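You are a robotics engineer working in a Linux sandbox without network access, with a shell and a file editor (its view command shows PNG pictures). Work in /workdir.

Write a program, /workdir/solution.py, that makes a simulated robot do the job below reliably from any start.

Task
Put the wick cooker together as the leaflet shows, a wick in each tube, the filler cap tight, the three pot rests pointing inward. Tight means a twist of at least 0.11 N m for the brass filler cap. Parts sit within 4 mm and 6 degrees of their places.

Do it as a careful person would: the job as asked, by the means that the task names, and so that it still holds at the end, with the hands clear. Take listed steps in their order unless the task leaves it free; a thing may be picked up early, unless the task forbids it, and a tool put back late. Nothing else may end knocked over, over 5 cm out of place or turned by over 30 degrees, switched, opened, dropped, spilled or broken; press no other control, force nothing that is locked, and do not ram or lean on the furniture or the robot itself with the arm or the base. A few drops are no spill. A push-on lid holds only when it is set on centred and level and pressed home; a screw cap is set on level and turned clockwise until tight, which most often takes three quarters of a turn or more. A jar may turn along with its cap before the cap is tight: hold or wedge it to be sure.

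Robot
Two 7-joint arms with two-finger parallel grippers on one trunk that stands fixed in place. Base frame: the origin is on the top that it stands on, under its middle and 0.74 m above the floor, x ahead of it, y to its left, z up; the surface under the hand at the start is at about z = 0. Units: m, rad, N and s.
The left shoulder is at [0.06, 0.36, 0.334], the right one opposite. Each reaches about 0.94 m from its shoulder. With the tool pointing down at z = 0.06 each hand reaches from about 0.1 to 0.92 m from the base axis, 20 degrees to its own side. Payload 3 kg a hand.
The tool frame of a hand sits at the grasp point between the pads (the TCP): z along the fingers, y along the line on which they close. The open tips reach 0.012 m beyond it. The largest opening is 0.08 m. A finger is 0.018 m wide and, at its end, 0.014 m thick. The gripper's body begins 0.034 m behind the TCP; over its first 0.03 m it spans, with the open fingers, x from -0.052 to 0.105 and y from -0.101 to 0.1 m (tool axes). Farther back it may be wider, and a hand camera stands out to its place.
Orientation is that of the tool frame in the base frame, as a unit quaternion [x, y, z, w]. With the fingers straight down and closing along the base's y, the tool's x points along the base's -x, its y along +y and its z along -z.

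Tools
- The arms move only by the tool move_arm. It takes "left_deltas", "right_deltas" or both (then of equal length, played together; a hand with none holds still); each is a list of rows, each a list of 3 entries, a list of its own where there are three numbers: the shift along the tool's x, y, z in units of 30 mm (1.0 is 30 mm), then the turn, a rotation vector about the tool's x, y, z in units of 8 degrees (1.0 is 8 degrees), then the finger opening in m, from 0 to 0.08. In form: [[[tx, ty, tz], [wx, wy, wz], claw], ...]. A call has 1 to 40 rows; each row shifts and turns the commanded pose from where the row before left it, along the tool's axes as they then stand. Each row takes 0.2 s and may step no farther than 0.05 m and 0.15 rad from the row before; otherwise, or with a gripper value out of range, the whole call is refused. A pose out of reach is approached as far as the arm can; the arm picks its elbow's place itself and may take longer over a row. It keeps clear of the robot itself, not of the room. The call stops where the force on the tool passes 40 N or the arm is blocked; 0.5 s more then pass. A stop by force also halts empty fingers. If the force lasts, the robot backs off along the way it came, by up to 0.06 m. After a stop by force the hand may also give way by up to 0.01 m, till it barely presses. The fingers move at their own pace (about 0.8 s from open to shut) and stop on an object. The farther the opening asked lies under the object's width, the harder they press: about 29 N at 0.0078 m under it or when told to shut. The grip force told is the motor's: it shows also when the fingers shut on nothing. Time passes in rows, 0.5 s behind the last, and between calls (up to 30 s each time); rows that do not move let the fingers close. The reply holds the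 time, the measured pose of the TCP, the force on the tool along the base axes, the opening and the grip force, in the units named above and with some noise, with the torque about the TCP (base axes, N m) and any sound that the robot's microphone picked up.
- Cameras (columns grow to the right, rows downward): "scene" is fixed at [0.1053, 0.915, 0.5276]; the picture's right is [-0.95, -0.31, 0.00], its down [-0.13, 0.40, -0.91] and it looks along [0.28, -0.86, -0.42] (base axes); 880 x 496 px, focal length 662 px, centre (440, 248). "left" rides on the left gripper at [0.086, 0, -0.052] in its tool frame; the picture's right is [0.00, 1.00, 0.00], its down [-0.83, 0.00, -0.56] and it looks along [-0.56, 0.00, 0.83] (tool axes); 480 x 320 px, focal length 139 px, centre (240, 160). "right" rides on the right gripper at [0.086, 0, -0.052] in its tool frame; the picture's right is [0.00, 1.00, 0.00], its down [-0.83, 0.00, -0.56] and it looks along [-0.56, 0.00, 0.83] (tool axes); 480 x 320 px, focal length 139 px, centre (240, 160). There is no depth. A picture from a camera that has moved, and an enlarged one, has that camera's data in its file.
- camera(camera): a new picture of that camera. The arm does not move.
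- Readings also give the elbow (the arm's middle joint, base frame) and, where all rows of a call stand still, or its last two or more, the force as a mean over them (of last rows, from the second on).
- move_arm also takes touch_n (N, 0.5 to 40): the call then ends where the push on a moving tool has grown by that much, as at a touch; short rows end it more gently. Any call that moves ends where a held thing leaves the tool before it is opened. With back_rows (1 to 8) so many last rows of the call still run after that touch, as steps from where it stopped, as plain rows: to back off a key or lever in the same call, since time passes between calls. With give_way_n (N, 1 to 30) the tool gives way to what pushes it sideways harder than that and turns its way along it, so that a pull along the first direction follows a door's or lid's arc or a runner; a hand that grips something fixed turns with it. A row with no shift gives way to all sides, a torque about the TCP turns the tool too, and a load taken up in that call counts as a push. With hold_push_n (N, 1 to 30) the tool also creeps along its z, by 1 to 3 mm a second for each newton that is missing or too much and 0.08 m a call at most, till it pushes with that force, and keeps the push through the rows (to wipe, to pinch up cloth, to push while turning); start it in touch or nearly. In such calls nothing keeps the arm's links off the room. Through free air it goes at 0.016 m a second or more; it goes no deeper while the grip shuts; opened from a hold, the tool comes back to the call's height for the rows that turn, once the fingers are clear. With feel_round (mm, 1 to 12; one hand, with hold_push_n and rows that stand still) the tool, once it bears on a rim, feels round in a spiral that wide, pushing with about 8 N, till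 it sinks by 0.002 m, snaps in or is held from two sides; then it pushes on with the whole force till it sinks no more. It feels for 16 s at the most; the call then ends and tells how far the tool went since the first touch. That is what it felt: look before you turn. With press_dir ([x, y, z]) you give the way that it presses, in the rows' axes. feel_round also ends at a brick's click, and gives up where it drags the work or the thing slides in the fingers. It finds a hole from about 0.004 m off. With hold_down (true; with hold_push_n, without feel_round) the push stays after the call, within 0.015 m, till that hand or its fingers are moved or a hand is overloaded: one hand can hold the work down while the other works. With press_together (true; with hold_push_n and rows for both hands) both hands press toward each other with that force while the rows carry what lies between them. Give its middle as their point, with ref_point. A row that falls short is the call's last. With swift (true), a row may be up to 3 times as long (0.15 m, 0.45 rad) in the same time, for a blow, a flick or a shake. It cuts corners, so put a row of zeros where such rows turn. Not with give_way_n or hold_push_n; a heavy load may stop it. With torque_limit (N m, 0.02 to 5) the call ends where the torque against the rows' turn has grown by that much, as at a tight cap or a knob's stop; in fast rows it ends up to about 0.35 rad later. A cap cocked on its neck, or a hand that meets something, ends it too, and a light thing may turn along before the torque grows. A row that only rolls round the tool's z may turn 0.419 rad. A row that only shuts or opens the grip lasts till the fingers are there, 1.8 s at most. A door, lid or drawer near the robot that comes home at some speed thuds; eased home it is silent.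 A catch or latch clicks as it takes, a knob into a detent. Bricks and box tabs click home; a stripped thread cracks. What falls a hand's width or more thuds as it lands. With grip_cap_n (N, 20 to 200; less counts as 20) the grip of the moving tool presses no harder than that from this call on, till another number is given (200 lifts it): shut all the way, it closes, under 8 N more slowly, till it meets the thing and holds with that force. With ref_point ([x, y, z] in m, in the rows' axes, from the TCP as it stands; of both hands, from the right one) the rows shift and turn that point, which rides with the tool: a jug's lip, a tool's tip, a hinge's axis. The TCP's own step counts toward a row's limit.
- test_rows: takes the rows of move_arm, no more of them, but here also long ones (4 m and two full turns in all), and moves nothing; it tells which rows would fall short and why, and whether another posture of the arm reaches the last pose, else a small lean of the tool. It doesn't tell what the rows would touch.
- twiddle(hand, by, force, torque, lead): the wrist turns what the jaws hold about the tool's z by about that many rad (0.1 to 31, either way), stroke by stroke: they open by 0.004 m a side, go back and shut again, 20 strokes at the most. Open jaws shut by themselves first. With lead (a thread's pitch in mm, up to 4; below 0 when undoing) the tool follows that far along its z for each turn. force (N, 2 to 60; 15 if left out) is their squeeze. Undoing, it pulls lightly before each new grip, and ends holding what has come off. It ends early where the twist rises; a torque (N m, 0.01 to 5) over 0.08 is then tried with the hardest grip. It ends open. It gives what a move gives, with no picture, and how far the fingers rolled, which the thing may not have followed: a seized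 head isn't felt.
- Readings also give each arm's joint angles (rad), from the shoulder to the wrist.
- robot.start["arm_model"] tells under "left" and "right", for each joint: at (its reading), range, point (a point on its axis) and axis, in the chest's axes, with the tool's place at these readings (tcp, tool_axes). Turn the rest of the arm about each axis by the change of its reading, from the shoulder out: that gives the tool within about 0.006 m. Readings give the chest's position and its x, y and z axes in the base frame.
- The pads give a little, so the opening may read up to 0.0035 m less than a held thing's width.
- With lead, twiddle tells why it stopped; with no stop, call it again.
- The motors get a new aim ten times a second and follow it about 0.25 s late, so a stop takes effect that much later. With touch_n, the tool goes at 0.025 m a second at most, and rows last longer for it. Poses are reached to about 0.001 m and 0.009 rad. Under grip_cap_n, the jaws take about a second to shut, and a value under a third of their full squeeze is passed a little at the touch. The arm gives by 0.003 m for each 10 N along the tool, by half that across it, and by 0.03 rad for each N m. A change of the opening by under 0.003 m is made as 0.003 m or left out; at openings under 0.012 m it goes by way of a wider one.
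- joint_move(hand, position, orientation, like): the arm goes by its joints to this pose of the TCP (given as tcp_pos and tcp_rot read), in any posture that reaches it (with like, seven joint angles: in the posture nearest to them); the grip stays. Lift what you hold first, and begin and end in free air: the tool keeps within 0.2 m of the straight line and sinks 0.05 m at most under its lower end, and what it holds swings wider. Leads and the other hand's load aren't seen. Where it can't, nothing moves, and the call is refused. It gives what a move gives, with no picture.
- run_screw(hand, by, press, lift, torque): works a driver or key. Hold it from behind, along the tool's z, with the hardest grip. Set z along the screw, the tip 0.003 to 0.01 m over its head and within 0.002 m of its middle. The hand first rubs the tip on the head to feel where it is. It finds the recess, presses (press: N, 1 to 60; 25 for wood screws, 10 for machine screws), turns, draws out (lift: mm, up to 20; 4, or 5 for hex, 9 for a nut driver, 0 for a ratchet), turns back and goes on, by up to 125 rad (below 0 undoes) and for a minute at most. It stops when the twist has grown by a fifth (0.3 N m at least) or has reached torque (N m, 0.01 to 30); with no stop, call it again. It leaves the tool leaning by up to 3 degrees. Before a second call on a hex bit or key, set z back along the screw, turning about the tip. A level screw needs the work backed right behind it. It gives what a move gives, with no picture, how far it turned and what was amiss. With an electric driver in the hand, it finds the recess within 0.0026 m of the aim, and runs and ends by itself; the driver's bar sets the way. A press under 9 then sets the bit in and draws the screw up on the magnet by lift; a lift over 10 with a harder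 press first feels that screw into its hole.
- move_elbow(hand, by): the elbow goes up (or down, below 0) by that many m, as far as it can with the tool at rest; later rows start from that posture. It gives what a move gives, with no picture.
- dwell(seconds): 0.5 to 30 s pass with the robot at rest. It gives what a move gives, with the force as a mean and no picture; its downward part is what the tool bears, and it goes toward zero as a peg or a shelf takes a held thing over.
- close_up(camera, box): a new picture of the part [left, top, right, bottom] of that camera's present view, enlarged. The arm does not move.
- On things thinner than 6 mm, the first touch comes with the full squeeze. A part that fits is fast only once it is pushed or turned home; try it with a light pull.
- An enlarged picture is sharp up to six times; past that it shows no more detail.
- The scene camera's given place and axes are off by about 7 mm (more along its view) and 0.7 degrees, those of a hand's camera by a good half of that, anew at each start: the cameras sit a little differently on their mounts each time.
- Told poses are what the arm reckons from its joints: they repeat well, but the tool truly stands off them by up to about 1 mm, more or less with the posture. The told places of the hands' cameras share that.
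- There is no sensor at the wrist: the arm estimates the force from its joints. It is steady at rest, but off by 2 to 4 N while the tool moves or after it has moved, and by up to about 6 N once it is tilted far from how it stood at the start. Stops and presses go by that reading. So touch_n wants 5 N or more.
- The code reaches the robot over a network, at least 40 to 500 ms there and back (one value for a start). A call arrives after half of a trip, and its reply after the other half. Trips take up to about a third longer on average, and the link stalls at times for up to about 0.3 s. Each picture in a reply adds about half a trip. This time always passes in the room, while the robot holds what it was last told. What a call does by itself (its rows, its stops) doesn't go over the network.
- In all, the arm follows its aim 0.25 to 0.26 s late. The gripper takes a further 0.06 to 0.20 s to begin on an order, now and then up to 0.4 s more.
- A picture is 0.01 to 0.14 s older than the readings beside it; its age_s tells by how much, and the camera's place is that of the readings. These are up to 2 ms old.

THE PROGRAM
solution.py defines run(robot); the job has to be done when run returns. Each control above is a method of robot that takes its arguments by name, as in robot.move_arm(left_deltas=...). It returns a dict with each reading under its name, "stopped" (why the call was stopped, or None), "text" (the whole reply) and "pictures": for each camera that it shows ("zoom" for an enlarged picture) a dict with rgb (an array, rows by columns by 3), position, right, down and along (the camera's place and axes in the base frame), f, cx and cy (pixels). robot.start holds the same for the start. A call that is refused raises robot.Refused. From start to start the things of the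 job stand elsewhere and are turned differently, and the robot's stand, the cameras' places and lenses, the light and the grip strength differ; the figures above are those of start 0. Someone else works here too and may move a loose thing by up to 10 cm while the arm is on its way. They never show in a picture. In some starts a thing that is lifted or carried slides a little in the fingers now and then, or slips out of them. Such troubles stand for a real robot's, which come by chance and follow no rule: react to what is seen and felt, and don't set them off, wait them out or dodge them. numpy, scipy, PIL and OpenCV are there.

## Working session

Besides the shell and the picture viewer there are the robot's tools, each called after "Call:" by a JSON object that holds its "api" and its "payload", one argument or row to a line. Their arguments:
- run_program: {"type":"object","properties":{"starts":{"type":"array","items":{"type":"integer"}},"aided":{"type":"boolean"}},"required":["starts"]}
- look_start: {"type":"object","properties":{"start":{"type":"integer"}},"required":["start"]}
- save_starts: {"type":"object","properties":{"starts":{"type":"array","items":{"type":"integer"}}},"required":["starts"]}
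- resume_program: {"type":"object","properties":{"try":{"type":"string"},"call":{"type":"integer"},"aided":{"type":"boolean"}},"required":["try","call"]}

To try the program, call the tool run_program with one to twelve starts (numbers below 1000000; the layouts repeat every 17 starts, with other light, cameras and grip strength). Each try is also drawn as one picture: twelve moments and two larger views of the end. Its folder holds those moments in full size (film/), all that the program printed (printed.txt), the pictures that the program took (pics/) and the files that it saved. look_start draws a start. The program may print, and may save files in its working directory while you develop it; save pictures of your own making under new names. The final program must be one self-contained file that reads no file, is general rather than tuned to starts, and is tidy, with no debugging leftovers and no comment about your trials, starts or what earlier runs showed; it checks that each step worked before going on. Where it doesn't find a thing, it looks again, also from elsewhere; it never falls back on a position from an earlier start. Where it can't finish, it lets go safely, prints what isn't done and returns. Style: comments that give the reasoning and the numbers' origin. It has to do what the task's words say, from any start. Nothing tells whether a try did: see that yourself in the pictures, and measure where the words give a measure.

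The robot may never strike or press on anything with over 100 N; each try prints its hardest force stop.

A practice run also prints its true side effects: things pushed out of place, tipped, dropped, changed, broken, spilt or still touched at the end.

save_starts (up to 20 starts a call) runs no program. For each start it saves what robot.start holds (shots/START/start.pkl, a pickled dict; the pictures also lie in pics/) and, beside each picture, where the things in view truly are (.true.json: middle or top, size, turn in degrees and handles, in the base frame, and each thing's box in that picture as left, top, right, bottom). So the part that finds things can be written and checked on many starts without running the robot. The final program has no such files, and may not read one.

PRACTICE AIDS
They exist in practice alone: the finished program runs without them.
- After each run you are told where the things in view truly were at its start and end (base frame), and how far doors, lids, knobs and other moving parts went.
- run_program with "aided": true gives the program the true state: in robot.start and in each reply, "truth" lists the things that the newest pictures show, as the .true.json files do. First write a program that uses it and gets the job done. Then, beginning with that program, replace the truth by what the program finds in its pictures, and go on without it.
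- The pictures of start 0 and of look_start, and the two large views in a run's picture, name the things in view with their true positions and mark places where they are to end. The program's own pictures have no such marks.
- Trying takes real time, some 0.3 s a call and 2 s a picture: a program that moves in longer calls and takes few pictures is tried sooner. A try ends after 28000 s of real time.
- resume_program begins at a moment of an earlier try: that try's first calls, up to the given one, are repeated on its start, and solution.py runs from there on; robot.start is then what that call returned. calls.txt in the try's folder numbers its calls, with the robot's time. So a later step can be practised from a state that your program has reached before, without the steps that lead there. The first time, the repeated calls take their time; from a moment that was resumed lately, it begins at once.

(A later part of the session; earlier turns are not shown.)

```bash
cd /workdir; cat src/f_room.py
```

```text
# ----------------------------------------------------------------------------------------------
# Keeping clear
# ----------------------------------------------------------------------------------------------
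# The hand as boxes in the tool frame: from (x, |y|, z) to (x, |y|, z). A finger's y counts from its pad.
FINGER = np.array([[-.009, 0, -.007, .009, .014, .012],
                   [-.011, .001, -.02, .011, .021, -.007],
                   [-.011, .003, -.035, .011, .029, -.02]])
BODY = np.array([[-.022, -.102, -.06, .022, .102, -.034],  # the palm
                 [-.031, -.102, -.11, .031, .102, -.06],
                 [-.035, -.1, -.15, .035, .1, -.11],  # the flange, with its buttons and its cable
                 [-.045, -.03, -.265, .045, .03, -.11],  # the last joint's housing
                 [-.03, -.045, -.265, .03, .045, -.11],
                 [-.054, -.018, -.087, -.03, .018, -.046],  # a box on the back of the hand
                 [.03, -.007, -.105, .085, .007, -.065],  # the camera's stalk
                 [.075, -.014, -.087, .11, .014, -.049]])  # the camera
FRONT_WALL, RIGHT_WALL = .365, -.585  # from the board's middle, with 15 mm to spare
TALLEST = .14  # a pot rest in its holder
TALLEST_LOOSE = .1  # the wind shield, as the tallest thing that someone may set down elsewhere


def corners(boxes):
    points = np.array([box[[x, y, z]] for box in boxes for x in (0, 3) for y in (1, 4) for z in (2, 5)])
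    return np.r_[points, points * [1, -1, 1]]


def box_gap(boxes, points):
    """How far the nearest of these points is from the boxes; below 0 if one is inside."""
    folded = np.c_[points[:, 0], np.abs(points[:, 1]), points[:, 2]][:, None]
    out = np.maximum(boxes[:, :3] - folded, folded - boxes[:, 3:])
    return np.min(np.linalg.norm(np.maximum(out, 0), axis=2) + np.minimum(out.max(2), 0), initial=1.)


def ball_gap(middles, radii, points):
    return np.min(np.linalg.norm(points[:, None] - middles, axis=2) - radii, initial=1.)


class Clearance:
    """How far an arm stays from all else.

    The fingers may touch `target`; nothing may go below `floor`. The other arm is taken to be parked by
    then, unless this is about a move that begins `now`.
    """

    def __init__(self, bench, arm, opening, target=None, floor=0., now=False):
        self.bench, self.arm, self.floor = bench, arm, floor
        self.fingers, self.hull = FINGER + [0, opening / 2, 0] * 2, corners(BODY)
        self.load = arm.load.shape if arm.load and not target else None
        if self.load:
            self.hull = np.r_[self.hull, around(arm.hold, self.load.radius, 0, self.load.height)]
        other = bench.other(arm)
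        idle = other.joints[None] if now else other.postures([bench.parking(other)])[0]
        skins = [thing.skin() for thing in bench.things() if thing not in (target, arm.load)]
        self.points = np.vstack(skins + [bench.holders, other.poses(idle)[0](corners(BODY))])
        self.target = target.skin() if target else np.zeros((0, 3))
        self.idle = other.links(idle)[0]
        # Upright cylinders (middle, radius, top): the arms' feet and the trunk's mast.
        self.posts = [(each.pivots[0][:2], radius, top) for each in bench.arms for radius, top in ((.1, .2), (.07, .33))]
        self.posts.append((np.zeros(2), .06, 2.))

    def room(self, points):
        """The distance of points from the floor, the board and the leaflet that stands behind it."""
        x, y, z = np.moveaxis(self.bench.board.inverse()(points), -1, 0)
        board = np.maximum.reduce([np.abs(x) - BOARD_HALF[0], np.abs(y) - BOARD_HALF[1], z - BOARD_TOP])
        leaflet = np.maximum.reduce([(z - 1.4 * (x - .163)) / 1.72, z - .27, np.abs(y) - .3])
        return np.minimum.reduce([z - self.floor, board, leaflet])

    def far_gaps(self, joints):
        """For each posture, how far the hand and the arm stay from the walls and from the robot itself."""
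        (p, R), links = self.arm.chain(joints)[2:], self.arm.links(joints)
        outer = np.concatenate([self.hull @ R.transpose(0, 2, 1) + p[:, None], links[:, 5:]], 1)
        x, y, _ = np.moveaxis(self.bench.board.inverse()(outer), -1, 0)
        gaps = [FRONT_WALL - x, y - RIGHT_WALL]
        gaps += [np.maximum(np.linalg.norm(outer[..., :2] - middle, axis=2) - radius, outer[..., 2] - top)
                 for middle, radius, top in self.posts]
        gaps += [np.linalg.norm(outer - links[:, ball, None], axis=2) - ARM_RADII[ball] for ball in range(3)]
        # The robot stops 2 to 4 cm short of its other arm.
        gaps += [np.linalg.norm(outer - middle, axis=2) - radius - .025 for middle, radius in zip(self.idle, ARM_RADII)]
        return np.min(np.minimum.reduce(gaps) - np.r_[np.zeros(len(self.hull)), ARM_RADII[5:]], 1)

    def load_gap(self, points):
        """How far these points of the tool's frame are from a cylinder round what the hand carries."""
        if not self.load:
            return 1.
        x, y, z = self.arm.hold.inverse()(points).T
        return np.min(np.maximum.reduce([np.hypot(x, y) - self.load.radius, -z, z - self.load.height]), initial=1.)

    def gaps(self, joints):
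        """For each posture, the gap of the fingers and that of the rest of the arm with what it carries."""
        tips, radii, gaps = corners(self.fingers), ARM_RADII[-4:], []
        for p, R, wrist in zip(*self.arm.chain(joints)[2:], self.arm.links(joints)[:, -4:]):
            hull = self.hull @ R.T + p
            reached = np.r_[hull, wrist, [p]]
            near = self.points[np.all((self.points > reached.min(0) - .08) & (self.points < reached.max(0) + .08), 1)]
            local = (near - p) @ R
            gaps.append((min(box_gap(self.fingers, local[np.abs(local).max(1) < .11]), self.room(tips @ R.T + p).min()),
                         min(box_gap(BODY, np.r_[local, (self.target - p) @ R]), self.load_gap(local),
                             self.room(hull).min(), ball_gap(wrist, radii, near), np.min(self.room(wrist) - radii))))
        return np.minimum(gaps, self.far_gaps(joints)[:, None] + [1, 0])


class Bench:
    """What is known of the work place, and moves that keep clear of it."""

    def __init__(self, arms):
        self.arms = arms
        self.board = Pose([.36, 0, 0])  # a cautious stand-in until the board has been seen
        self.tank, self.parts = None, []
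        self.holders = np.zeros((0, 3))
        self.floor = TALLEST  # ways across stay above this, since not all below is known

    def other(self, arm):
        return self.arms[arm is self.arms[0]]

    def things(self):
        for arm in self.arms:
            if arm.load:
                arm.load.pose = arm.tool @ arm.hold
        return [part for part in self.parts if not part.lost] + [self.tank] * bool(self.tank)

    def ground(self, point):
        """The height of what a thing at this point would stand on."""
        radius = np.linalg.norm((point - self.tank.pose.p)[:2])
        on_board = np.all(np.abs(self.board.inverse()(point)[:2]) < BOARD_HALF)
        return BOARD_TOP * on_board + max(TANK_TOP * (radius < .102), PLATE_TOP * (radius < .06))

    def mounted(self):
        return [part for part in self.parts if part.seat]

    def move_tank(self, pose):
        self.tank.pose = pose
        for part in self.mounted():
            part.pose = pose @ part.seat

    def route(self, arm, goal, detours):
        """The lowest way to the goal: straight up, across by the joints, straight down."""
        clearance, ways = Clearance(self, arm, arm.jaw, floor=self.floor, now=True), []
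        at_goal = arm.postures([goal])[0][0]
        for detour in detours:
            for height in np.arange(.13, .47, .03):
                stops = [pose.shifted(max(height - pose.p[2], 0) * UP) for pose in [arm.aim] + detour + [goal]]
                joints, room = arm.postures(stops)
                if arm.aim.p[2] >= height:
                    joints[0], room[0] = arm.joints, 1.
                if room.min() > 0 and clearance.gaps(joints[-1:]).min() > -.01:
                    rise, descent = (clearance.far_gaps(np.linspace(low, high, 8))
                                     for low, high in ((arm.joints, joints[0]), (at_goal, joints[-1])))
                    if rise.min() < min(0, rise[0] - .001) or descent.min() < min(0, descent[0] - .001):
                        continue
                    path = np.vstack([np.linspace(first, last, 14) for first, last in zip(joints, joints[1:])])
                    gaps = clearance.gaps(path).min(1)
                    if gaps.min() > .015:
                        return stops, joints
                    if gaps.min() > min(0, gaps[0] - .001):
                        ways.append((gaps[1:].min() - .01 * height, stops, joints))
        if not ways:
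            raise Trouble('there is no clear way for the %s arm' % arm.side)
        return max(ways, key=lambda way: way[0])[1:]  # near a wall or an arm's foot, no way is wide

    def follow(self, arm, stops, joints):
        if stops[0].p[2] > arm.aim.p[2] + .001:
            try:
                arm.go(stops[0])
            except Stop:  # the elbow may have strayed; by the joints it comes back upright
                arm.swing_to(stops[0], joints[0])
        for pose, first, last in zip(stops[1:], joints, joints[1:]):
            # Short swings keep the robot to the path that was checked.
            postures = np.linspace(first, last, int(np.abs(last - first)[:6].max()) + 2)[1:]
            for waypoint, posture in zip(arm.poses(postures)[:-1] + [pose], postures):
                before = arm.aim, arm.joints
                try:
                    arm.swing_to(waypoint, posture)
                except Stop:
                    arm.swing_to(*before)  # away from whatever may be in the way
                    raise

    def travel(self, arm, goal):
        """Go to a pose anywhere. The robot may refuse a swing that it finds too tight; then go by a wider way."""
        open_air = [Pose([.42, .8 * arm.pivots[0][1], .42], tool_rotation(0))]
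        try:
            self.follow(arm, *self.route(arm, goal, [[], open_air]))
        except Refusal:
            self.follow(arm, *self.route(arm, goal, [open_air]))
        if arm.aim.p[2] > goal.p[2] + .001:
            arm.go(goal, .005, touch_n=10.)

    def parking(self, arm):
        """Where an arm waits: high up, and turned such that its wide shoulder points away from the board."""
        yaw = -.5 * np.sign(arm.pivots[0][1])
        return Pose(arm.pivots[0] + .3 * heading(yaw) + .47 * UP, tool_rotation(yaw))

    def park(self, arm):
        if np.linalg.norm(arm.aim.p - self.parking(arm).p) > .02:
            self.travel(arm, self.parking(arm))

    def take_turn(self, arm):
        self.park(self.other(arm))

    def hidden(self, points, eyes, subject=None):
        """For each eye, the share of these points that things other than the subject hide."""
        hidden = np.zeros((len(eyes), len(points)), bool)
        for thing in self.things():
            if thing is not subject and not any(thing is arm.load for arm in self.arms):
                hidden |= thing.hides(points[None], np.array(eyes)[:, None])
        return hidden.mean(1)

    def viewpoints(self, arm, middle, distance):
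        """Tool poses in reach from which the camera has `middle` in sight, clear of the fingertips."""
        poses = []
        # The tool leans back by the first angle; the second is that from the fingers' axis to the line of sight.
        for lean, off_axis in np.radians([(0, 28), (-45, 17)]):
            for yaw in np.radians(np.arange(0, 360, 15)):
                R = tool_rotation(yaw, lean)
                sight = R @ [-np.sin(off_axis), 0, np.cos(off_axis)]
                poses += [Pose(middle - scale * distance * sight - R @ arm.eye.p, R) for scale in (1, 1.25, 1.6)]
        poses = [pose for pose in poses if pose.p[2] > self.floor + .028]
        joints, room = arm.postures(poses)
        return [pose for pose, spare in zip(poses, room) if spare > .1], joints[room > .1]

    def look(self, arm, points, distance, count=1, subject=None, unlike=()):
        """Pictures of these points from `count` sides, which also differ from the eyes in `unlike`."""
        self.take_turn(arm)
        middle = (points.min(0) + points.max(0)) / 2
        poses, joints = self.viewpoints(arm, middle, distance)
        views, unlike = [], [unit(eye - middle) for eye in unlike]
        if not poses:
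            return views
        eyes = np.array([pose(arm.eye.p) for pose in poses])
        steepness = np.array([pose.R[2, 2] for pose in poses])
        cost = 8 * np.linalg.norm(eyes - middle, axis=1) / distance
        if subject:
            cost += 10 * self.hidden(subject.sketch(), eyes, subject)
        clearance, failures = Clearance(self, arm, arm.jaw, floor=self.floor), 0
        while len(views) < count and np.isfinite(cost).any() and failures < 4:
            apart = [np.linalg.norm(unit(eyes - middle) - way, axis=1) for way in unlike]
            apart = np.min(apart + [np.full(len(eyes), .7)], 0)
            # The same wrist angle in every view would leave a camera's mount poorly known.
            alike = sum(.5 * (np.abs(steepness - view.tool.R[2, 2]) < .05) for view in views)
            best = np.argmin(cost + .5 * np.linalg.norm(joints - arm.joints, axis=1) - 8 * apart + alike)
            cost[best] = np.inf
            if clearance.gaps(joints[best, None]).min() > .016:
                try:
                    self.travel(arm, poses[best])
                except Trouble:
                    failures += 1
                    continue
                views.append(arm.picture(points))
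                unlike.append(unit(eyes[best] - middle))
        return views
```

```bash
cd /workdir; sed -n 1,345p src/g_job.py
```

```text
# ----------------------------------------------------------------------------------------------
# The job
# ----------------------------------------------------------------------------------------------
Handling = namedtuple('Handling', 'name depth wall width opening release entry drop')
# depth: how far the fingertips reach down over the part. wall: the radius at which a part too wide
# for the jaws is pinched by its wall. width: what the jaws then read. opening, release: the jaws before
# and after. entry: the height over its seat at which the part first meets something. drop: the height
# at which it is let go; the shield's is what keeps the inner finger above the wide sleeve's rim.
HANDLING = {
    'cap': Handling('filler cap', .011, 0, .0259, .042, .04, .009, 0),
    'wick': Handling('wick', .02, 0, .0089, .024, .018, .043, .001),
    'narrow': Handling('narrow sleeve', .021, 0, .0573, .076, .066, .066, .001),
    'wide': Handling('wide sleeve', .016, .0484, .003, .02, .008, .085, .001),
    'shield': Handling('wind shield', .0105, .0652, .003, .02, .008, .095, .014),
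    'spreader': Handling('flame spreader', .012, 0, .0138, .03, .026, .008, .001),
    'rest': Handling('pot rest', .02, 0, .0052, .025, .016, .03, .001),
}
SLEEVES = ('narrow', 'wide', 'shield')
CAP_LOOSE, CAP_TIGHT = .061, .058  # the height of the cap's foot over the tank's
CAP_TORQUE = .2  # N m: well over the .11 that is asked for, and short of the .3 that turns the tank
CAP_JAWS = .034  # opened wider, the fingers would graze the tubes as they go round the cap
PROBES = np.array([[0, 0, -.15], [.08, 0, 0]])  # points of the tool by which two poses are compared
SLIDE = .02  # the farthest that a part can slide down in the fingers and still be held
SEEN = .5  # the least share of an outline that counts as seeing the thing


class Step:
    """A step of the leaflet: a kind of part and its seat in the tank's frame."""

    def __init__(self, kind, seat):
        self.kind, self.seat, self.how = kind, seat, HANDLING[kind]
        self.chances = 0  # how many more attempts the present grip on a part gets
        self.part, self.done = None, False  # the part that has been set there; whether it was seen to be right


def leaflet_steps():
    return ([Step('cap', Pose(NECK + CAP_LOOSE * UP))]
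            + [Step('wick', Pose(tube + PLATE_TOP * UP)) for tube in TUBES]
            + [Step('narrow', Pose(PLATE_TOP * UP)), Step('wide', Pose(PLATE_TOP * UP)),
               Step('shield', Pose(TANK_TOP * UP)),
               Step('spreader', Pose((PLATE_TOP + .0845 - .008) * UP))]  # its spigot dips 8 mm into the narrow sleeve
            + [Step('rest', socket.shifted(TANK_TOP * UP)) for socket in SOCKETS])


def opening_for(part, tool):
    """How far the jaws open to go round a part; a lying one may be askew to the 18 mm wide pads."""
    if not part.lies():
        return HANDLING[part.kind].opening
    sine = abs(tool.R[:, 1] @ part.pose.R[:, 2])
    return (part.shape.girth + .018 * sine) / np.sqrt(1 - sine**2) + .009


def spins(kind, fine=False):
    """The turns about its axis that make no difference to a part."""
    degrees = 360 if kind == 'rest' else 3 if fine else 15
    return [Pose(R=turn(UP * angle)) for angle in np.radians(np.arange(0, 360, degrees))]


def grips(kind, fine=False):
    """Ways to hold a standing part, as the tool's lean and its pose in the part's frame; fine ones are for tight spots."""
    how = HANDLING[kind]
    depth = max(how.depth - .005, .007) if fine else how.depth
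    leans = np.radians(sorted(np.arange(-48, 49, 8 if fine else 12), key=abs))
    for lean, yaw in product(leans, (0, np.pi) if how.wall or kind == 'rest' else (0,)):
        # The middle of the pads, such that a fingertip's lowest corner is at the wanted depth.
        R = tool_rotation(yaw, lean)
        pads = (SHAPES[kind].height - depth + .007 * np.cos(lean) + .009 * abs(np.sin(lean))) * UP + [0, how.wall, 0]
        yield lean, Pose(pads - .005 * R[:, 2], R)


def across(part, lean, skew, ground):
    """Tool poses across a lying part, which leave 36 mm at the end that the fingers lean to for the other hand."""
    for end, depth in product((1,) if part.kind == 'rest' else (1, -1), np.linspace(.036, part.shape.height - .009, 7)):
        axis = end * part.pose.R[:, 2]
        R = tool_rotation(np.arctan2(axis[1], axis[0]) + skew, np.arcsin(axis[2]) + lean)
        pads = part.middle() + (part.shape.height / 2 - depth) * axis * (-1 if lean < 0 else 1)
        tool = Pose(pads - .004 * R[:, 2], R)
        yield tool.shifted(max(ground(pads) + .0005 - tool(corners(FINGER))[:, 2].min(), 0) * UP)


def meeting_poses(taker, towards, y):
    """Poses for a hand that holds a part out to the other one, whose tool frame it has at `taker`.

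    Together the hands form a V that points down, or ahead and down.
    """
    def axes(middle, side):
        return np.c_[middle, side, np.cross(middle, side)]

    own = axes(unit(UP + taker.R[:, 2]), unit(UP - taker.R[:, 2]))
    return [Pose([x, y, .26], turn([0, -pitch, 0]) @ turn([roll, 0, 0]) @ axes(-UP, [0, towards, 0]) @ own.T)
            for x, pitch, roll in product((.42, .46, .5), (0, .3, .6), (0, .25, -.25))]


def centred(part, tool, width):
    """The part's pose in the tool's frame, once the pads have moved it to their middle and set it square."""
    hold, grip = tool.inverse() @ part.pose, part.pose.inverse() @ tool
    side = unit(grip.R[:, 1] * ([1, 1, 0] if part.kind != 'rest' else [1, 0, 0] if width > .008 else [0, 1, 0]))
    anchor = grip.p - side * (grip.p @ side - np.copysign(HANDLING[part.kind].wall, grip.p @ side))
    sine = np.cross(hold.R @ side, [0, 1, 0])
    R = turn(unit(sine) * np.arcsin(np.linalg.norm(sine))) @ hold.R
    return Pose(hold(anchor) * [1, 0, 1] - R @ anchor, R)


def way_out(part):
    """From a grip on the part to where the open fingers are clear of it."""
    return (part.shape.flat + .025) * UP if part.lies() else (HANDLING[part.kind].depth + .015) * part.pose.R[:, 2]


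def framing(part, margin=.012):
    return around(part.pose, part.shape.radius + margin, -margin / 2, part.shape.height + margin / 2)


def retry(times, action, *arguments):
    for attempt in range(times):
        try:
            return action(*arguments)
        except Trouble as trouble:
            if attempt == times - 1:
                raise
            print('Trying again: %s.' % trouble)


class Job:
    def __init__(self, robot):
        self.arms = [Arm(robot, side) for side in ('right', 'left')]
        self.bench = Bench(self.arms)
        self.steps = leaflet_steps()
        self.failures = []  # an arm's side and a tool pose that it did not get to

    # Getting to know the place ----------------------------------------------------------------
    def get_ready(self):
        for arm in self.arms:
            arm.go(arm.aim.shifted(max(.34 - arm.aim.p[2], 0) * UP))
        self.find_board()
        for arm in self.arms:
            retry(4, self.calibrate, arm)
        retry(3, self.find_tank)
        for patch in self.patches():
            if any(self.missing(kind) for kind in HANDLING):
                self.scan(patch)
        if not self.missing('rest'):
            self.bench.floor = TALLEST_LOOSE

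    def find_board(self):
        bench, views = self.bench, []
        for x, lean in ((.42, -.4), (.5, -.6), (.36, -.1), (.46, -.2)):
            for arm in self.arms:
                with suppress(Trouble):
                    bench.travel(arm, Pose([x, .75 * arm.pivots[0][1], .34], tool_rotation(0, lean)))
                    view = arm.picture()
                    arm.cast = colour_cast(view)
                    views.append(view)
            if len({view.arm for view in views}) == 2:
                chart = Chart(views, [.35, 0], [.4, .8], .004)
                board, tank = next(guesses('board', chart, 1), None), next(guesses('tank', chart, 1), None)
                if board and tank:
                    bench.board, bench.tank = Fit(board, views, [.01, .01, 0, 0, 0, .03]).search(.01).pose(), tank
                    return
        raise Trouble('the board with the tank was not found')

    def calibrate(self, arm):
        """A camera sits up to a centimetre off its told place; the tank's tubes serve to measure that."""
        tank = self.bench.tank
        views = self.bench.look(arm, framing(tank, .03), .22)
        mouths = sight_tubes(views[0], tank.pose.p) if views else []
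        if len(mouths) < 6:
            self.guess_tank(arm)
            raise Trouble('the tubes could not be made out')
        tank.pose = Pose(np.r_[mouths.mean(0)[:2], BOARD_TOP])
        views = self.bench.look(arm, around(tank.pose, .06, TUBE_TOP, TUBE_TOP), .15, 5)
        arm.mount, tank.pose = solve_mount(views, tank.pose.p)

    def guess_tank(self, arm):
        tank = self.bench.tank
        views = self.bench.look(arm, framing(tank, .11), .3, 2)
        guess = next(guesses('tank', Chart(views, tank.pose.p, .25), 1), None) if views else None
        if not guess:
            raise Trouble('the tank was not found')
        self.bench.move_tank(Pose(guess.pose.p, tank.pose.R))

    def find_tank(self):
        """Find the tank and the way it is turned afresh, with a free hand."""
        bench = self.bench
        arm = min(self.arms, key=lambda arm: (bool(arm.load), np.linalg.norm(arm.tool.p - bench.tank.pose.p)))
        views = bench.look(arm, framing(bench.tank), .22, 3)
        guess = next(guesses('tank', Chart(views, bench.tank.pose.p, .14), 1), None) if views else None
        fit = guess and turn_tank(guess, views, bench.mounted())
        if not fit or fit.support < SEEN:
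            self.guess_tank(arm)
            raise Trouble('the tank could not be made out')
        bench.move_tank(fit.pose())

    def see_tank(self, views):
        """Measure the tank in new views: it stands loose, and any touch may have shifted it."""
        bench = self.bench
        fit = Fit(bench.tank, views, [.002, .002, .0002, 0, 0, .01], others=bench.things()).search(.002)
        if fit.support < SEEN:
            retry(3, self.find_tank)
            raise Trouble('the tank was not where it had been')
        bench.move_tank(fit.pose())

    def missing(self, kind):
        return sum(step.kind == kind for step in self.steps) - sum(part.kind == kind for part in self.bench.things())

    def patches(self):
        """Places to look at: the board's halves first, then its parts and surroundings more closely."""
        spots = [(-.03, -.24), (-.03, .25), (.03, -.22), (0, .2), (0, .42), (0, -.42), (0, 0)]
        return [self.bench.board([x, y, 0]) for x, y in spots + [(-.2, y) for y in (-.2, .2, 0, -.42, .42)]]

    def scan(self, middle, radius=.22, fallen=None):
        """Look over a patch of the bench for whatever is missing; of the kind `fallen` also in odd places."""
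        bench = self.bench
        arm = max(self.arms, key=lambda arm: (not arm.load, len(bench.viewpoints(arm, middle, .33)[0])))
        views = bench.look(arm, around(Pose(middle), radius, 0, .06), .33, 3)
        if len(views) < 2:
            return
        chart = Chart(views, middle, radius + .08)
        for kind in filter(self.missing, HANDLING):
            for guess in guesses(kind, chart, 12):
                taken = any(np.linalg.norm((guess.pose.p - thing.pose.p)[:2]) < (.1 if thing is bench.tank else .02)
                            for thing in bench.things())
                if self.missing(kind) and not taken:
                    fit = locate(guess, views, bench.things(), bench.ground)
                    if fit.support > (.65 if kind == 'rest' else SEEN):  # a rest's leg matches any upright edge
                        bench.parts.append(Part(kind, fit.pose()))
                        if kind in ('wick', 'rest'):  # their holders stay behind
                            bench.holders = np.r_[bench.holders, around(Pose(fit.pose().p), .01, .015, .026)]
        if fallen and self.missing(fallen):
            self.find_fallen(fallen, chart)

    def find_fallen(self, kind, chart):
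        """A part that has fallen may lie on its side, or stand on the tank or on what is mounted there."""
        bench, eyes = self.bench, [view.camera().p for view in chart.views]
        rough = list(lying_guesses(kind, chart, 6)) if kind in FALLS_AS else []
        if kind != 'rest':
            for base in BOARD_TOP + np.array([TANK_TOP, PLATE_TOP] + [TUBE_TOP, .131, .15] * (kind != 'wick')):
                rough += [guess for guess in guesses(kind, chart, 8, base)
                          if np.linalg.norm((guess.pose.p - bench.tank.pose.p)[:2]) < .11]
        known = np.array([thing.middle() for thing in bench.things() if thing.kind == kind] + [np.full(3, np.inf)])
        fits = [locate(guess, chart.views, bench.things(), bench.ground) for guess in rough
                if bench.hidden(guess.sketch(), eyes).mean() < .5
                and (guess.lies() or np.linalg.norm((known - guess.middle())[:, :2], axis=1).min() > .009)]
        # Off the board more is asked of a fit, since the stripes of a cloth can match .7 of an outline.
        fits = [fit for fit in fits if fit.support > (.58 if bench.ground(fit.part.middle()) else .72)]
        if fits:
            fit = max(fits, key=lambda fit: fit.support)
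            bench.parts.append(Part(kind, fit.pose()))

    def loose(self, kind):
        return [part for part in self.bench.things() if part.kind == kind and not part.seat]

    def choose(self, step):
        """A loose part for the step, with a plan to take it. What was lost from sight is searched for first."""
        bench, patches = self.bench, self.patches()
        for part in [part for part in bench.parts if part.kind == step.kind and part.lost]:
            bench.parts.remove(part)
            spot = part.middle() * [1, 1, 0]
            self.scan(spot, .15, step.kind)
            patches.sort(key=lambda patch: np.linalg.norm(patch - spot))
        for patch in patches:
            if not self.loose(step.kind):
                self.scan(patch, .18, step.kind)
        # The nearest part first, but one that lies low is easier to take when the others are gone.
        seat = bench.tank.pose(step.seat.p)
        parts = sorted(self.loose(step.kind), key=lambda part: np.linalg.norm(part.pose.p - seat)
                       + (part.lies() and part.middle()[2] < TANK_TOP))
        for part in parts:
            with suppress(Trouble):
                return part, *self.plan(part, step, self.arms)
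        for part in parts:
            part.lost = True  # it may have been seen wrongly
        raise Trouble('no %s was found within reach' % step.how.name)

    # Planning ---------------------------------------------------------------------------------
    def easiest(self, arm, part, poses, opening, approach, sight):
        """Of these tool poses at a part, the one with the most room and the best view, and its cost."""
        bench, clearance = self.bench, Clearance(self.bench, arm, opening, part)
        joints, room = arm.postures([pose.shifted(share * approach) for share in (0, .5, 1) for pose in poses])
        joints, room = joints.reshape(3, -1, 7), room.reshape(3, -1).min(0)
        # Cloths lie beyond the board's ends, so the hand had better stay low over the board only.
        hull = np.array([bench.board.inverse()(pose(corners(np.r_[BODY, clearance.fingers]))) for pose in poses])
        overhang = np.max(ramp(np.abs(hull[..., 1]), BOARD_HALF[1], .46) * ramp(hull[..., 2], .13, 0), 1)
        hidden = bench.hidden(sight, [pose(arm.eye.p) for pose in poses], part)
        costs = np.where(room > .05, .1 / np.maximum(room, .05) + 2 * overhang + 2 * hidden, np.inf)
        for side, failed in self.failures:
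            if side == arm.side:
                costs += [4 * np.exp(-np.sum((pose(PROBES) - failed(PROBES))**2) / .08**2) for pose in poses]
        best, least = None, np.inf
        for index in np.argsort(costs):
            if costs[index] < least and clearance.gaps(joints[:1, index]).min() > -.001:
                fingers, body = clearance.gaps(joints[:, index]).min(0)
                cost = costs[index] + 2 * np.exp(-fingers / .002) + 3 * np.exp(-body / .008)
                if fingers > -.001 and body > .002 and cost < least:
                    best, least = poses[index], cost
        return best, least

    def at_part(self, arm, part, poses):
        opening = opening_for(part, poses[0])
        if opening > OPEN:
            return None, np.inf
        return self.easiest(arm, part, poses, opening, way_out(part) + .04 * UP, part.sketch())

    def at_seat(self, arm, step, grip):
        how = step.how
        placed = Part(step.kind, self.bench.tank.pose @ step.seat.shifted(how.drop * UP))
        poses = [placed.pose @ spin @ grip for spin in spins(step.kind)]
        mouth = around(placed.pose, .004, *2 * [how.entry - how.drop + .002])
        return self.easiest(arm, placed, poses, how.release, (self.clear_height(step) + .005) * UP, mouth)

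    def clear_height(self, step):
        """How high over its seat a part passes over all that is on the tank."""
        tops = [part.seat.p[2] + part.shape.height for part in self.bench.mounted()]
        return max(tops + [TUBE_TOP]) + SLIDE - step.seat.p[2]

    def plan(self, part, step, arms):
        """The arm and the grip that suit both the part's place and its seat, and the tool's pose at the part."""
        best = (self.plan_fallen if part.lies() else self.plan_standing)(part, step, arms)
        if not best:
            raise Trouble('the %s cannot be reached' % step.how.name)
        return best

    def plan_standing(self, part, step, arms):
        best, least = None, np.inf
        for fine in (False, True):
            for (lean, grip), arm in product(grips(part.kind, fine), arms):
                cost = 2.5 * abs(lean) + 1.5 * np.linalg.norm((part.pose.p - arm.pivots[0])[:2]) + .5 * fine
                if cost < least:
                    pose, at_part = self.at_part(arm, part, [part.pose @ spin @ grip for spin in spins(part.kind, fine)])
                    cost += at_part
                if cost < least:
                    cost += self.at_seat(arm, step, grip)[1]
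                if cost < least:
                    best, least = (arm, pose), cost
            if least < 6:  # more means a gap of a few millimetres, or a pose that has failed before
                break
        return best

    def plan_fallen(self, part, step, arms):
        """One hand lifts a fallen part and the other mounts it. Closing pads turn a part that lies askew to them."""
        best, least, ground = None, np.inf, self.bench.ground
        others = np.vstack([thing.skin() for thing in self.bench.things() if thing is not part] + [self.bench.holders])
        others = others[np.abs(others[:, 2] - part.middle()[2]) < .025] * [1, 1, 0]

        def jams(tool):
            turned = tool @ centred(part, tool, part.shape.girth)
```

```bash
cd /workdir; sed -n 346,680p src/g_job.py
```

```text
            axis = turned(np.linspace(.002, part.shape.height - .002, 40)[:, None] * UP) * [1, 1, 0]
            return ball_gap(axis, part.shape.girth / 2 - .002, others) < 0

        for arm in arms:
            taker = self.bench.other(arm)
            at_seat = min(self.at_seat(taker, step, grip)[1] for lean, grip in grips(part.kind) if abs(lean) < .3)
            # Leaning backwards would put the camera where the other hand's palm needs to be for a rest.
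            leans = (0, .35) + (-.35, -.7) * (part.kind != 'rest')
            for lean, skew in product(leans, sorted(np.radians(np.arange(-60, 61, 15)), key=abs)):
                cost = at_seat + 4 * abs(lean) + 4 * abs(skew)
                poses = [pose for pose in across(part, lean, skew, ground) if cost < least and not jams(pose)]
                pose, at_part = self.at_part(arm, part, poses) if poses else (None, np.inf)
                if cost + at_part < least:
                    best, least, free_end = (arm, pose), cost + at_part, pose.R[:, 0] * (1 if lean < 0 else -1)
        if best and free_end @ part.pose.R[:, 2] < 0:  # both ends are alike: call the free one the top
            part.pose = part.pose @ Pose(part.shape.height * UP, turn([np.pi, 0, 0]))
        return best

    @contextmanager
    def attempt(self, arm, pose):
        """Remember a pose that the arm could not get to, so that the next plan differs."""
        try:
            yield
        except Trouble:
            self.failures.append((arm.side, pose))
            raise

    # Handling ---------------------------------------------------------------------------------
    def confirm(self, part, views):
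        """Measure a loose part again. If the newest view does not bear it out, it has been moved."""
        things, before = self.bench.things(), part.pose
        fit = locate(part, views, things, self.bench.ground, .003)
        part.pose = fit.pose()
        if part.kind != 'rest':  # keep the grip's side, whatever turn about its axis the fit gave the part
            part.pose = Pose(part.pose.p, before.R @ turn(swing(before.R.T @ fit.pose().R[:, 2])))
        newest = Fit(part, views[-1:], [.001] * 3 + [.02] * 3, others=things).descend(np.zeros(6), .0015)
        if min(fit.support, newest.support) < SEEN:
            part.lost = True
            raise Trouble('the %s is not where it was' % HANDLING[part.kind].name)

    def approach(self, arm, part, step, views):
        """Bring the open fingers over the part, adding to the views of it; returns the tool's pose for the grip."""
        for _ in range(3):
            _, grasp = self.plan(part, step, [arm])
            grip = part.pose.inverse() @ grasp
            arm.set_jaw(opening_for(part, grasp))
            with self.attempt(arm, grasp):
                self.bench.travel(arm, grasp.shifted(way_out(part)))
            views.append(arm.picture(framing(part)))
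            self.confirm(part, views)
            if np.linalg.norm(rotvec_of(grasp.R.T @ part.pose.R @ grip.R)) < .15:  # else the plan no longer holds
                return part.pose @ grip
        raise Trouble('the views of the %s do not agree' % step.how.name)

    def pick(self, step):
        part, arm, grasp = self.choose(step)
        count = 2 if part.lies() else 1  # a single view does not tell a lying part's slope
        views = self.bench.look(arm, framing(part), .13 + part.shape.radius, count, part, [grasp(arm.eye.p)])
        if views:
            self.confirm(part, views)
        grasp = self.approach(arm, part, step, views)
        how, out, opening = step.how, way_out(part), arm.jaw
        arm.go(grasp.shifted(out))
        try:
            with self.attempt(arm, grasp):
                deeper = .003 * part.lies()  # the fingertips feel for what it lies on
                short = arm.probe(grasp.shifted(-deeper * UP))
                if short > .003 + 1.5 * deeper:
                    raise Trouble('the fingers met something on the way to the %s' % how.name)
                if deeper and short > .001:
                    arm.go(Pose(arm.tool.p + .0005 * UP, arm.aim.R))
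                self.confirm(part, views + [arm.picture(framing(part))])
                if not how.width - .002 < arm.set_jaw(0) < (part.shape.girth if part.lies() else how.width) + .0016:
                    raise Trouble('the jaws read %.4f m on the %s' % (arm.width, how.name))
        except Trouble:
            part.lost = True
            arm.set_jaw(opening)
            arm.go(arm.aim.shifted(out), .01)
            raise
        arm.take(part, centred(part, arm.tool, arm.width), part.pose)
        step.chances = 2
        arm.go(arm.aim.shifted(.04 * UP), .008)
        return arm

    def plan_meeting(self, giver, taker, step):
        """The giver's pose and the taker's grip that leave both arms the most room."""
        y = self.bench.tank.pose.p[1]
        y += np.copysign(.18, giver.tool.p[1] - y)  # beside the tank, so that nothing could fall into it
        options = []
        for lean, grip in grips(step.kind):
            grip = max((spin @ grip for spin in spins(step.kind)), key=lambda grip: (giver.hold @ grip).R[2, 0])
            held = giver.hold @ grip
            # The taker's camera points away from the giver, and the hands are at least 80 degrees apart.
            if held.R[2, 0] > -.5 and held.R[2, 2] < .17 and self.at_seat(taker, step, grip)[0]:
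                poses = meeting_poses(held, np.sign(taker.pivots[0][1]), y)
                room = np.minimum(giver.postures(poses)[1], taker.postures([pose @ held for pose in poses])[1])
                if room.max() > 0:
                    options.append((min(room.max(), .3) - .3 * abs(lean), poses[room.argmax()], grip))
        if not options:
            raise Trouble('the other hand could not take the %s over' % step.how.name)
        return max(options, key=lambda option: option[0])[1:]

    def hand_over(self, giver, step):
        """Let the other hand take a fallen part by its top, as if it stood."""
        bench, part, how, taker = self.bench, giver.load, step.how, self.bench.other(giver)
        bench.take_turn(giver)
        part.pose = giver.tool @ giver.hold
        fit = Fit(part, [giver.picture(framing(part, .02))], [.003, .0005, .002, .05, .15, .03], giver.tool).search()
        if fit.support < SEEN:
            raise Trouble('the %s cannot be made out in the fingers' % how.name)
        giver.hold = giver.tool.inverse() @ fit.pose()
        meeting, grip = self.plan_meeting(giver, taker, step)
        taker.set_jaw(how.opening)
        bench.travel(giver, meeting)
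        part.pose = giver.tool @ giver.hold
        out = .05 * part.pose.R[:, 2]
        bench.travel(taker, (part.pose @ grip).shifted(out))
        try:
            views = [giver.picture(framing(part)), taker.picture(framing(part))]
            part.pose = Fit(part, views, [.002] * 3 + [.02] * 3).search().pose()
            taker.go((part.pose @ grip).shifted(out))
            if taker.probe(part.pose @ grip) > .003 or abs(taker.set_jaw(0) - how.width) > .0016:
                raise Trouble('the other hand did not get hold of the %s' % how.name)
        except Trouble:
            taker.set_jaw(how.opening)
            taker.go(taker.aim.shifted(out))
            raise
        lay = giver.source(part.shape.height / 2 * UP)
        stands = Pose([*lay[:2], bench.ground(lay)], turn(-swing(part.pose.R[:, 2])) @ part.pose.R)
        giver.load = None
        taker.take(part, centred(part, taker.tool, taker.width), stands)
        step.chances = 2
        giver.set_jaw(giver.grip + .016)
        giver.go(giver.aim.shifted(-.08 * giver.aim.R[:, 2]))
        return taker

    def measure_load(self, arm):
        """See how the part now sits in the fingers. It can slide down or swing there, but it hardly moves sideways."""
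        others = [thing for thing in self.bench.things() if thing is not arm.load]
        part, jaws = Part(arm.load.kind, arm.tool @ arm.hold), arm.tool.R[:, 1]
        level = unit(np.cross(jaws, UP))
        frame = Pose(arm.tool.p, np.c_[level, jaws, np.cross(level, jaws)])
        slack = np.array([.0003, .0003, .003, .015, .06, .02])
        if part.kind == 'rest':
            views = [arm.picture(np.array([end - 1.3 * way, end + 1.3 * way]))
                     for end, way in rest_ends(part, arm.tool(arm.eye.p))]
            part.pose = rest_by_ends(part, views, slack, frame)
            slack *= [0, 1, 0, 1, 0, 1]
        else:
            views = [arm.picture(framing(part, .008))]
            if part.kind == 'wick':  # its far end tells most about its swing
                views.append(arm.picture(around(part.pose, .02, -.02, .02)))
        fit = Fit(part, views, slack, frame, others).search(.003)
        if fit.support < SEEN:
            raise Trouble('the %s cannot be made out in the fingers' % HANDLING[part.kind].name)
        arm.hold = arm.tool.inverse() @ fit.pose()

    def line_up(self, arm, step, seat):
        """Bring the load to this pose in the tank's frame, with both measured by the same camera."""
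        tank = self.bench.tank
        for _ in range(3):
            self.measure_load(arm)
            views = [arm.picture(framing(tank, .004))]
            if step.kind in ('cap', 'wick', 'rest'):
                views.append(arm.picture(around(tank.pose @ step.seat, .03, 0, step.how.entry)))
            self.see_tank(views)
            goal = tank.pose @ seat @ arm.hold.inverse()
            mend = arm.aim.inverse() @ goal
            arm.go(goal, .005)
            if np.linalg.norm(mend.p) < .003 and np.linalg.norm(rotvec_of(mend.R)) < .03:
                return

    def beside_socket(self, arm, step, short):
        """A rest stands as high beside its socket as in it, but there its leg shows down to the foot."""
        pose, inside = (arm.tool @ arm.hold).shifted(-short * UP), step.how.entry - step.how.drop
        view = arm.picture(around(pose, .02, -.01, .06))
        facing = np.clip(pose.inverse()(view.camera().p), [-.006, -.0025, 0], [.006, .0025, 0])
        end = strip_end(view, pose(facing + (inside + .02) * UP), pose(facing - .015 * UP))
        return end is not None and pose.inverse()(end)[2] < inside / 3

    def insert(self, arm, step, seat):
        """From high over the seat, lower the load till it may be let go."""
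        how, high, low = step.how, self.clear_height(step), step.how.entry + SLIDE

        def level(height):
            goal = self.bench.tank.pose @ seat.shifted(height * UP) @ arm.hold.inverse()
            return arm.aim.shifted((goal.p - arm.aim.p) * UP)

        self.line_up(arm, step, seat.shifted(high * UP))
        if high > low + .03 and arm.probe(level(low)) < .003:
            self.line_up(arm, step, seat.shifted(low * UP))
        short = arm.probe(level(how.drop))
        # A wick or a rest that stops this near to the bottom of its hole has only slid in the fingers.
        play = SLIDE if step.kind in ('wick', 'rest') else .003
        if play < short < how.entry + play and step.kind not in SLEEVES:  # on the hole's rim
            arm.feel_round()
            short = arm.probe(level(how.drop))
        if short > play or step.kind == 'rest' and self.beside_socket(arm, step, short):
            # To the camera a long slide looks like a swing, but the height at which the rim was met tells it.
            early = np.clip(short + how.drop - how.entry, 0, play + .005)
            arm.hold = arm.tool.inverse() @ (arm.tool @ arm.hold).shifted(-early * UP)
            arm.go(level(high), .008)
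            raise Trouble('the %s did not go into its seat' % how.name)

    def place(self, arm, step):
        bench, part, how = self.bench, arm.load, step.how
        bench.take_turn(arm)
        pose, _ = self.at_seat(arm, step, arm.hold.inverse())
        if not pose:
            raise Trouble('the seat of the %s cannot be reached with this grip' % how.name)
        seat = Pose(step.seat.p, (bench.tank.pose.inverse() @ pose @ arm.hold).R)
        bench.travel(arm, pose.shifted((self.clear_height(step) - how.drop) * UP))
        with suppress(Slip):  # what slips out right over its seat may well drop into it
            self.insert(arm, step, seat)
        arm.load, step.part = None, part
        arm.set_jaw(how.release)
        part.seat, part.pose, part.lost = seat, bench.tank.pose @ seat, False
        arm.go(arm.aim.shifted((how.depth + .025) * UP), .008)

    def set_down(self, arm):
        """Put the load back where it came from."""
        part, source = arm.load, Part(arm.load.kind, arm.source)
        home = source.pose @ arm.hold.inverse()
        self.bench.take_turn(arm)
        self.bench.travel(arm, home.shifted(.05 * UP))
        if arm.probe(home) > .02 and not source.lies():  # on the rim of its holder
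            arm.feel_round()
            arm.probe(arm.aim.shifted((home.p - arm.aim.p) * UP))
        arm.load, part.pose, part.lost = None, arm.tool @ arm.hold, True
        arm.set_jaw(opening_for(source, home))
        arm.go(arm.aim.shifted(.05 * UP), .008)

    def sits_right(self, part, views):
        """The task allows 4 mm and 6 degrees; a little of that is kept for the error of the measurement."""
        fit = Fit(part, views, [.001, .001, .003, .03, .03, .03], others=self.bench.things()).search(.003)
        off = part.pose.inverse() @ fit.pose()
        middle = part.shape.height / 2 * UP
        return fit.support > SEEN and np.linalg.norm(off(middle) - middle) < .0035 and off.R[2, 2] > np.cos(np.radians(5.5))

    def check_seated(self, step, arm):
        """Look from where the hand is, and in doubt from elsewhere. A part that sits wrong counts as loose."""
        bench, part = self.bench, step.part
        if self.sits_right(part, [arm.picture(framing(part))]):
            return
        retry(3, self.find_tank)
        views = bench.look(arm, framing(part, .025), .14 + part.shape.radius, 3, part)
        if not self.sits_right(part, views):
            step.part, step.done, part.seat = None, False, None
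            self.confirm(part, views)
            raise Trouble('the %s does not sit in its place' % step.how.name)

    def plan_strokes(self, cap):
        """The arm, the grip on the cap and the widest stroke for which the turning hand clears everything."""
        # The palm sweeps over the tubes, so the cap is taken near its top.
        grips = [Pose((cap.shape.height + .004) * UP, tool_rotation(yaw)) for yaw in -np.radians(np.arange(0, 360, 10))]
        options = []
        for arm in self.arms:
            joints, room = arm.postures([cap.pose @ grip.shifted((CAP_TIGHT - CAP_LOOSE) * UP) for grip in grips])
            free = (room > .1) & (Clearance(self.bench, arm, CAP_JAWS, cap).gaps(joints).min(1) > .001)
            free &= np.abs(joints[:, 6] - arm.limits[6].mean()) < 2  # near the wrist's limits twiddle takes other ways
            for first in range(len(grips)):
                # 10 degrees are kept before a stroke, and 30 behind it for twiddle's trial of the torque.
                stroke = min(np.radians(10 * (np.argmin(np.roll(free, 1 - first)) - 5)), 2)
                merit = stroke + min(room[first], .4) - .1 * abs(joints[first, 6] - .3)
                options.append((merit, stroke, arm, grips[first]))
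        _, stroke, arm, grip = max(options, key=lambda option: option[0])
        if stroke < .15:
            raise Trouble('there is no room to turn the filler cap')
        return arm, grip, stroke

    def tighten(self, cap):
        """Turn the cap till the torque has been reached twice running, and see that it has sunk home."""
        bench = self.bench
        arm, grip, stroke = self.plan_strokes(cap)
        bench.take_turn(arm)
        arm.set_jaw(CAP_JAWS)
        bench.travel(arm, cap.pose @ grip.shifted(.03 * UP))
        self.see_tank([arm.picture(framing(bench.tank))])
        arm.go(cap.pose @ grip.shifted(.03 * UP))
        if arm.probe(cap.pose @ grip) > .003:
            raise Trouble('the fingers met something on the way to the filler cap')
        turned = proofs = 0
        while proofs < 2 and turned < 20:  # the thread has two turns
            sunk = min(turned / (4 * np.pi), 1) * (CAP_LOOSE - CAP_TIGHT)
            arm.go(cap.pose @ grip.shifted(-sunk * UP))
            rolled, tight = arm.twiddle(stroke, CAP_TORQUE)
            turned, proofs = turned + rolled, proofs + 1 if tight else 0
        arm.go(arm.aim.shifted(.04 * UP), .008)
        cap.seat = Pose(NECK + CAP_TIGHT * UP, cap.seat.R)
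        bench.move_tank(bench.tank.pose)
        views = bench.look(arm, framing(cap, .05), .16, 2, cap)
        self.see_tank(views)
        fit = Fit(cap, views, [.0005, .0005, .002, .02, .02, 0], others=bench.things()).search(.003)
        if proofs < 2 or fit.support < SEEN or fit.change[2] > (CAP_LOOSE - CAP_TIGHT) / 2:
            raise Trouble('the filler cap is not screwed home')

    def mount(self, step):
        """Do a step, from wherever the last attempt left off."""
        if not step.part:
            arm = next((arm for arm in self.arms if arm.load), None) or self.pick(step)
            step.chances -= 1
            if step.chances < 0:
                self.set_down(arm)
                raise Trouble('the %s needs another grip' % step.how.name)
            if Part(step.kind, arm.source).lies():
                arm = self.hand_over(arm, step)
            self.place(arm, step)
            self.check_seated(step, arm)
        if step.kind == 'cap':
            self.tighten(step.part)
        step.done = True


def run(robot):
    job = Job(robot)
    try:
        job.get_ready()
        for step in job.steps:
            retry(12, job.mount, step)
        print('The cooker is put together.')
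    except Trouble as trouble:
        left = ', '.join(step.how.name for step in job.steps if not step.done)
        print('Giving up: %s. Not mounted: %s.' % (trouble, left))
    for arm in job.arms:
        with suppress(Trouble):
            if arm.load:
                retry(2, job.set_down, arm)
            job.bench.park(arm)
```

```bash
cd /workdir; cat debug_tail.py; cat ed.py; cat t46.py; awk 'length>120 {print FILENAME": "FNR": "length}' src/*.py | wc -l; ls runs | tail -12
```

```text
# ---- development only -------------------------------------------------------------------------
import pickle, time, traceback, sys
np.set_printoptions(suppress=True, linewidth=200, precision=4)
_OUT, _print = [], print
def print(*a, **k):
    line = ' '.join(map(str, a)); _OUT.append(line)
    if sys._getframe(1).f_code.co_name in ('retry', 'run', 'report') or _STATE.get('replay'): _print(line if _STATE.get('replay') else '#%d %s' % (len(_LOG), line))
_LOG, _STATE = [], {'truth': None, 't': 0, 'n': 0, 'pic': 0}
_NAME = {'cap': 'filler cap', 'spreader': 'spreader', 'wick': 'cotton wick', 'rest': 'pot rest', 'narrow': 'narrow', 'wide': 'wide', 'shield': 'shield', 'tank': 'tank', 'board': 'board'}
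def _pack(r):
    r = dict(r)
    r['pictures'] = {k: dict(p, rgb=cv2.imencode('.png', p['rgb'])[1]) for k, p in (r.get('pictures') or {}).items()}
    return r
class _Recorder:
    def __init__(s, robot):
        s.robot, s.start, s.Refused = robot, robot.start, robot.Refused
        _LOG.append(('start', {}, _pack(robot.start)))
    def __getattr__(s, name):
        def call(**kw):
            try: r = getattr(s.robot, name)(**kw)
            except s.Refused as e:
                _LOG.append((name, kw, str(e))); print('   REFUSED', name, str(e)[:200]); raise
            _LOG.append((name, kw, _pack(r))); _STATE['t'] = r.get('time_s', _STATE['t']); _STATE['n'] += 1
            if r.get('pictures'): _STATE['truth'] = r.get('truth'); _STATE['pic'] = len(_LOG) - 1
            if r.get('stopped'): print('   STOP', len(_LOG) - 1, name, r['stopped'])
            if 'sound' in r or 'heard' in r['text'] or 'thud' in r['text']: print('   SOUND', len(_LOG) - 1, r.get('sound'), r['text'][-150:].replace('\n', ' '))
            return r
        return call
def _mm(v): return '[' + ' '.join('%.1f' % (1000 * x) for x in v) + ']'
def _versus(kind, pose):
    ts = [t for t in _STATE['truth'] or [] if _NAME[kind] in t['name']]
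    if not ts: return ''
    mid = pose([.017, 0, .064] if kind == 'rest' else [0, 0, SHAPES[kind].height / 2])
    t = min(ts, key=lambda t: np.linalg.norm(t['centre'] - mid))
    return 'err %s true tilt %s' % (_mm(mid - t['centre']), t['tilt'])
def _wrap(owner, name, after=None, before=None):
    f = getattr(owner, name)
    def g(*a, **k):
        if before: before(*a, **k)
        r = f(*a, **k)
        if after: after(r, *a, **k)
        return r
    setattr(owner, name, g)
def _fit(r, self, *a, **k):
    who = sys._getframe(2).f_code.co_name
    if who in ('search', 'hop'): return
    P = self.pose()
    print('    fit #%d %s %s n%d sup %.2f d %s %s tilt %.1f %s' % (_STATE['pic'], who, self.part.kind, len(self.views), self.support, _mm(self.change[:3]), np.degrees(self.change[3:]).round(1), np.degrees(np.arccos(min(P.R[2, 2], 1))), _versus(self.part.kind, P)))
_wrap(Fit, 'search', _fit); _wrap(Fit, 'descend', _fit)
_wrap(Job, 'mount', before=lambda s, k, *a: print('== %s  call %d t %.0f cpu %.0f' % (k.kind, len(_LOG), _STATE['t'], time.process_time())))
_wrap(Job, 'scan', before=lambda s, m, *a: print('  scan', m))
_wrap(Job, 'plan', lambda r, s, p, *a: print('  plan', r[0].side, r[1].p, 'lean %.0f yaw %.0f' % (np.degrees(np.arcsin(-r[1].R[2, 0])), np.degrees(np.arctan2(-r[1].R[0, 1], r[1].R[1, 1])))))
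_wrap(Job, 'pick', lambda r, s, *a: print('  picked call %d w %.4f' % (len(_LOG), r.width)))
_wrap(Job, 'hand_over', lambda r, s, *a: print('  handed over call %d w %.4f' % (len(_LOG), r.width)))
_wrap(Job, 'calibrate', lambda r, s, a: print('  mount', a.side, _mm(a.mount[:3]), np.degrees(a.mount[3:]).round(2)))
_run = run
def run(robot):
    _STATE['replay'] = robot.__class__.__name__ == 'Replayer'
    try: _run(_Recorder(robot))
    except Exception: print(traceback.format_exc())
    print('calls %d t %.0f cpu %.0f' % (len(_LOG), _STATE['t'], time.process_time()))
    if not _STATE['replay']:
        pickle.dump(_LOG, open('log.pkl', 'wb')); open('debug.txt', 'w').write('\n'.join(_OUT) + '\n')
def edit(p,*pairs):
    s=open(p).read()
    for a,b in pairs:
        assert s.count(a)==1,(p,s.count(a),a)
        s=s.replace(a,b)
    open(p,'w').write(s)
def swap(p,a,b,new):
    """replace from the start of a up to the start of b (None: to the end)"""
    s=open(p).read(); assert s.count(a)==1,(a,s.count(a)); i=s.index(a); j=len(s) if b is None else s.index(b,i+1)
    open(p,'w').write(s[:i]+new+s[j:])
"""how often a part that has fallen on its way to the tank can be planned for"""
import sys,fake,time,numpy as np
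from scipy.spatial import KDTree
def tweak(G,board,parts):
    rng=np.random.default_rng(s); Pose,turn,UP,Part=G['Pose'],G['turn'],G['UP'],G['Part']
    Job=G['Job']; ch=Job.choose; homes={}
    def c2(j,step):
        L=j.loose(step.kind); b=j.bench; homes.setdefault(step.kind,[p.pose.p.copy() for p in L])
        if step.kind in K and len(L)==1:
            p=L[0]; keep=p.pose; res=[]; t=time.time()
            pts=np.vstack([t.skin() for t in b.things() if t is not p]+[b.holders]); tree=KDTree(pts[pts[:,2]<.07][:,:2])
            while len(res)<N:
                h=homes[step.kind][rng.integers(len(homes[step.kind]))]
                at=(h+rng.uniform(0,.7)*(b.tank.pose.p-h))*[1,1,0]+np.r_[rng.normal(0,.03,2),0]; at[2]=b.ground(at)+p.shape.flat
                p.pose=Pose(at,turn(UP*rng.uniform(0,6.3))@turn([rng.choice([-1,1])*np.pi/2,0,0]))@Pose(-p.shape.height/2*UP)
                dense=p.pose(np.r_[p.shape.creases[:,:3],np.linspace(0,p.shape.height,40)[:,None]*UP])
                if at[2]>.045 or tree.query(dense[:,:2])[0].min()<(.003 if p.kind=='rest' else p.shape.flat): continue
                r=j.plan_fallen(p,step,j.arms); res.append('%d'%round(abs(np.arcsin(r[1].R[:,1]@p.pose.R[:,2]))/.27) if r else '-')
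                if not r and V: print('   ',step.kind,board.inverse()(at).round(3),(p.pose.R[:,2]@board.R).round(2),'r %.3f'%np.linalg.norm((at-b.tank.pose.p)[:2]))
            print(s,step.kind,''.join(res),'%.0fs'%(time.time()-t),flush=True); p.pose=keep
        return ch(j,step)
    Job.choose=c2
V='v' in sys.argv; K=sys.argv[1].split(','); N=24
for s in map(int,[a for a in sys.argv[2:] if a!='v']): fake.dry(s,tweak=tweak)
10
033_start7
034_start1
035_start2
036_start25
036_start26
036_start27
036_start28
036_start29
036_start30
037_start0
038_start0
039_start0
```

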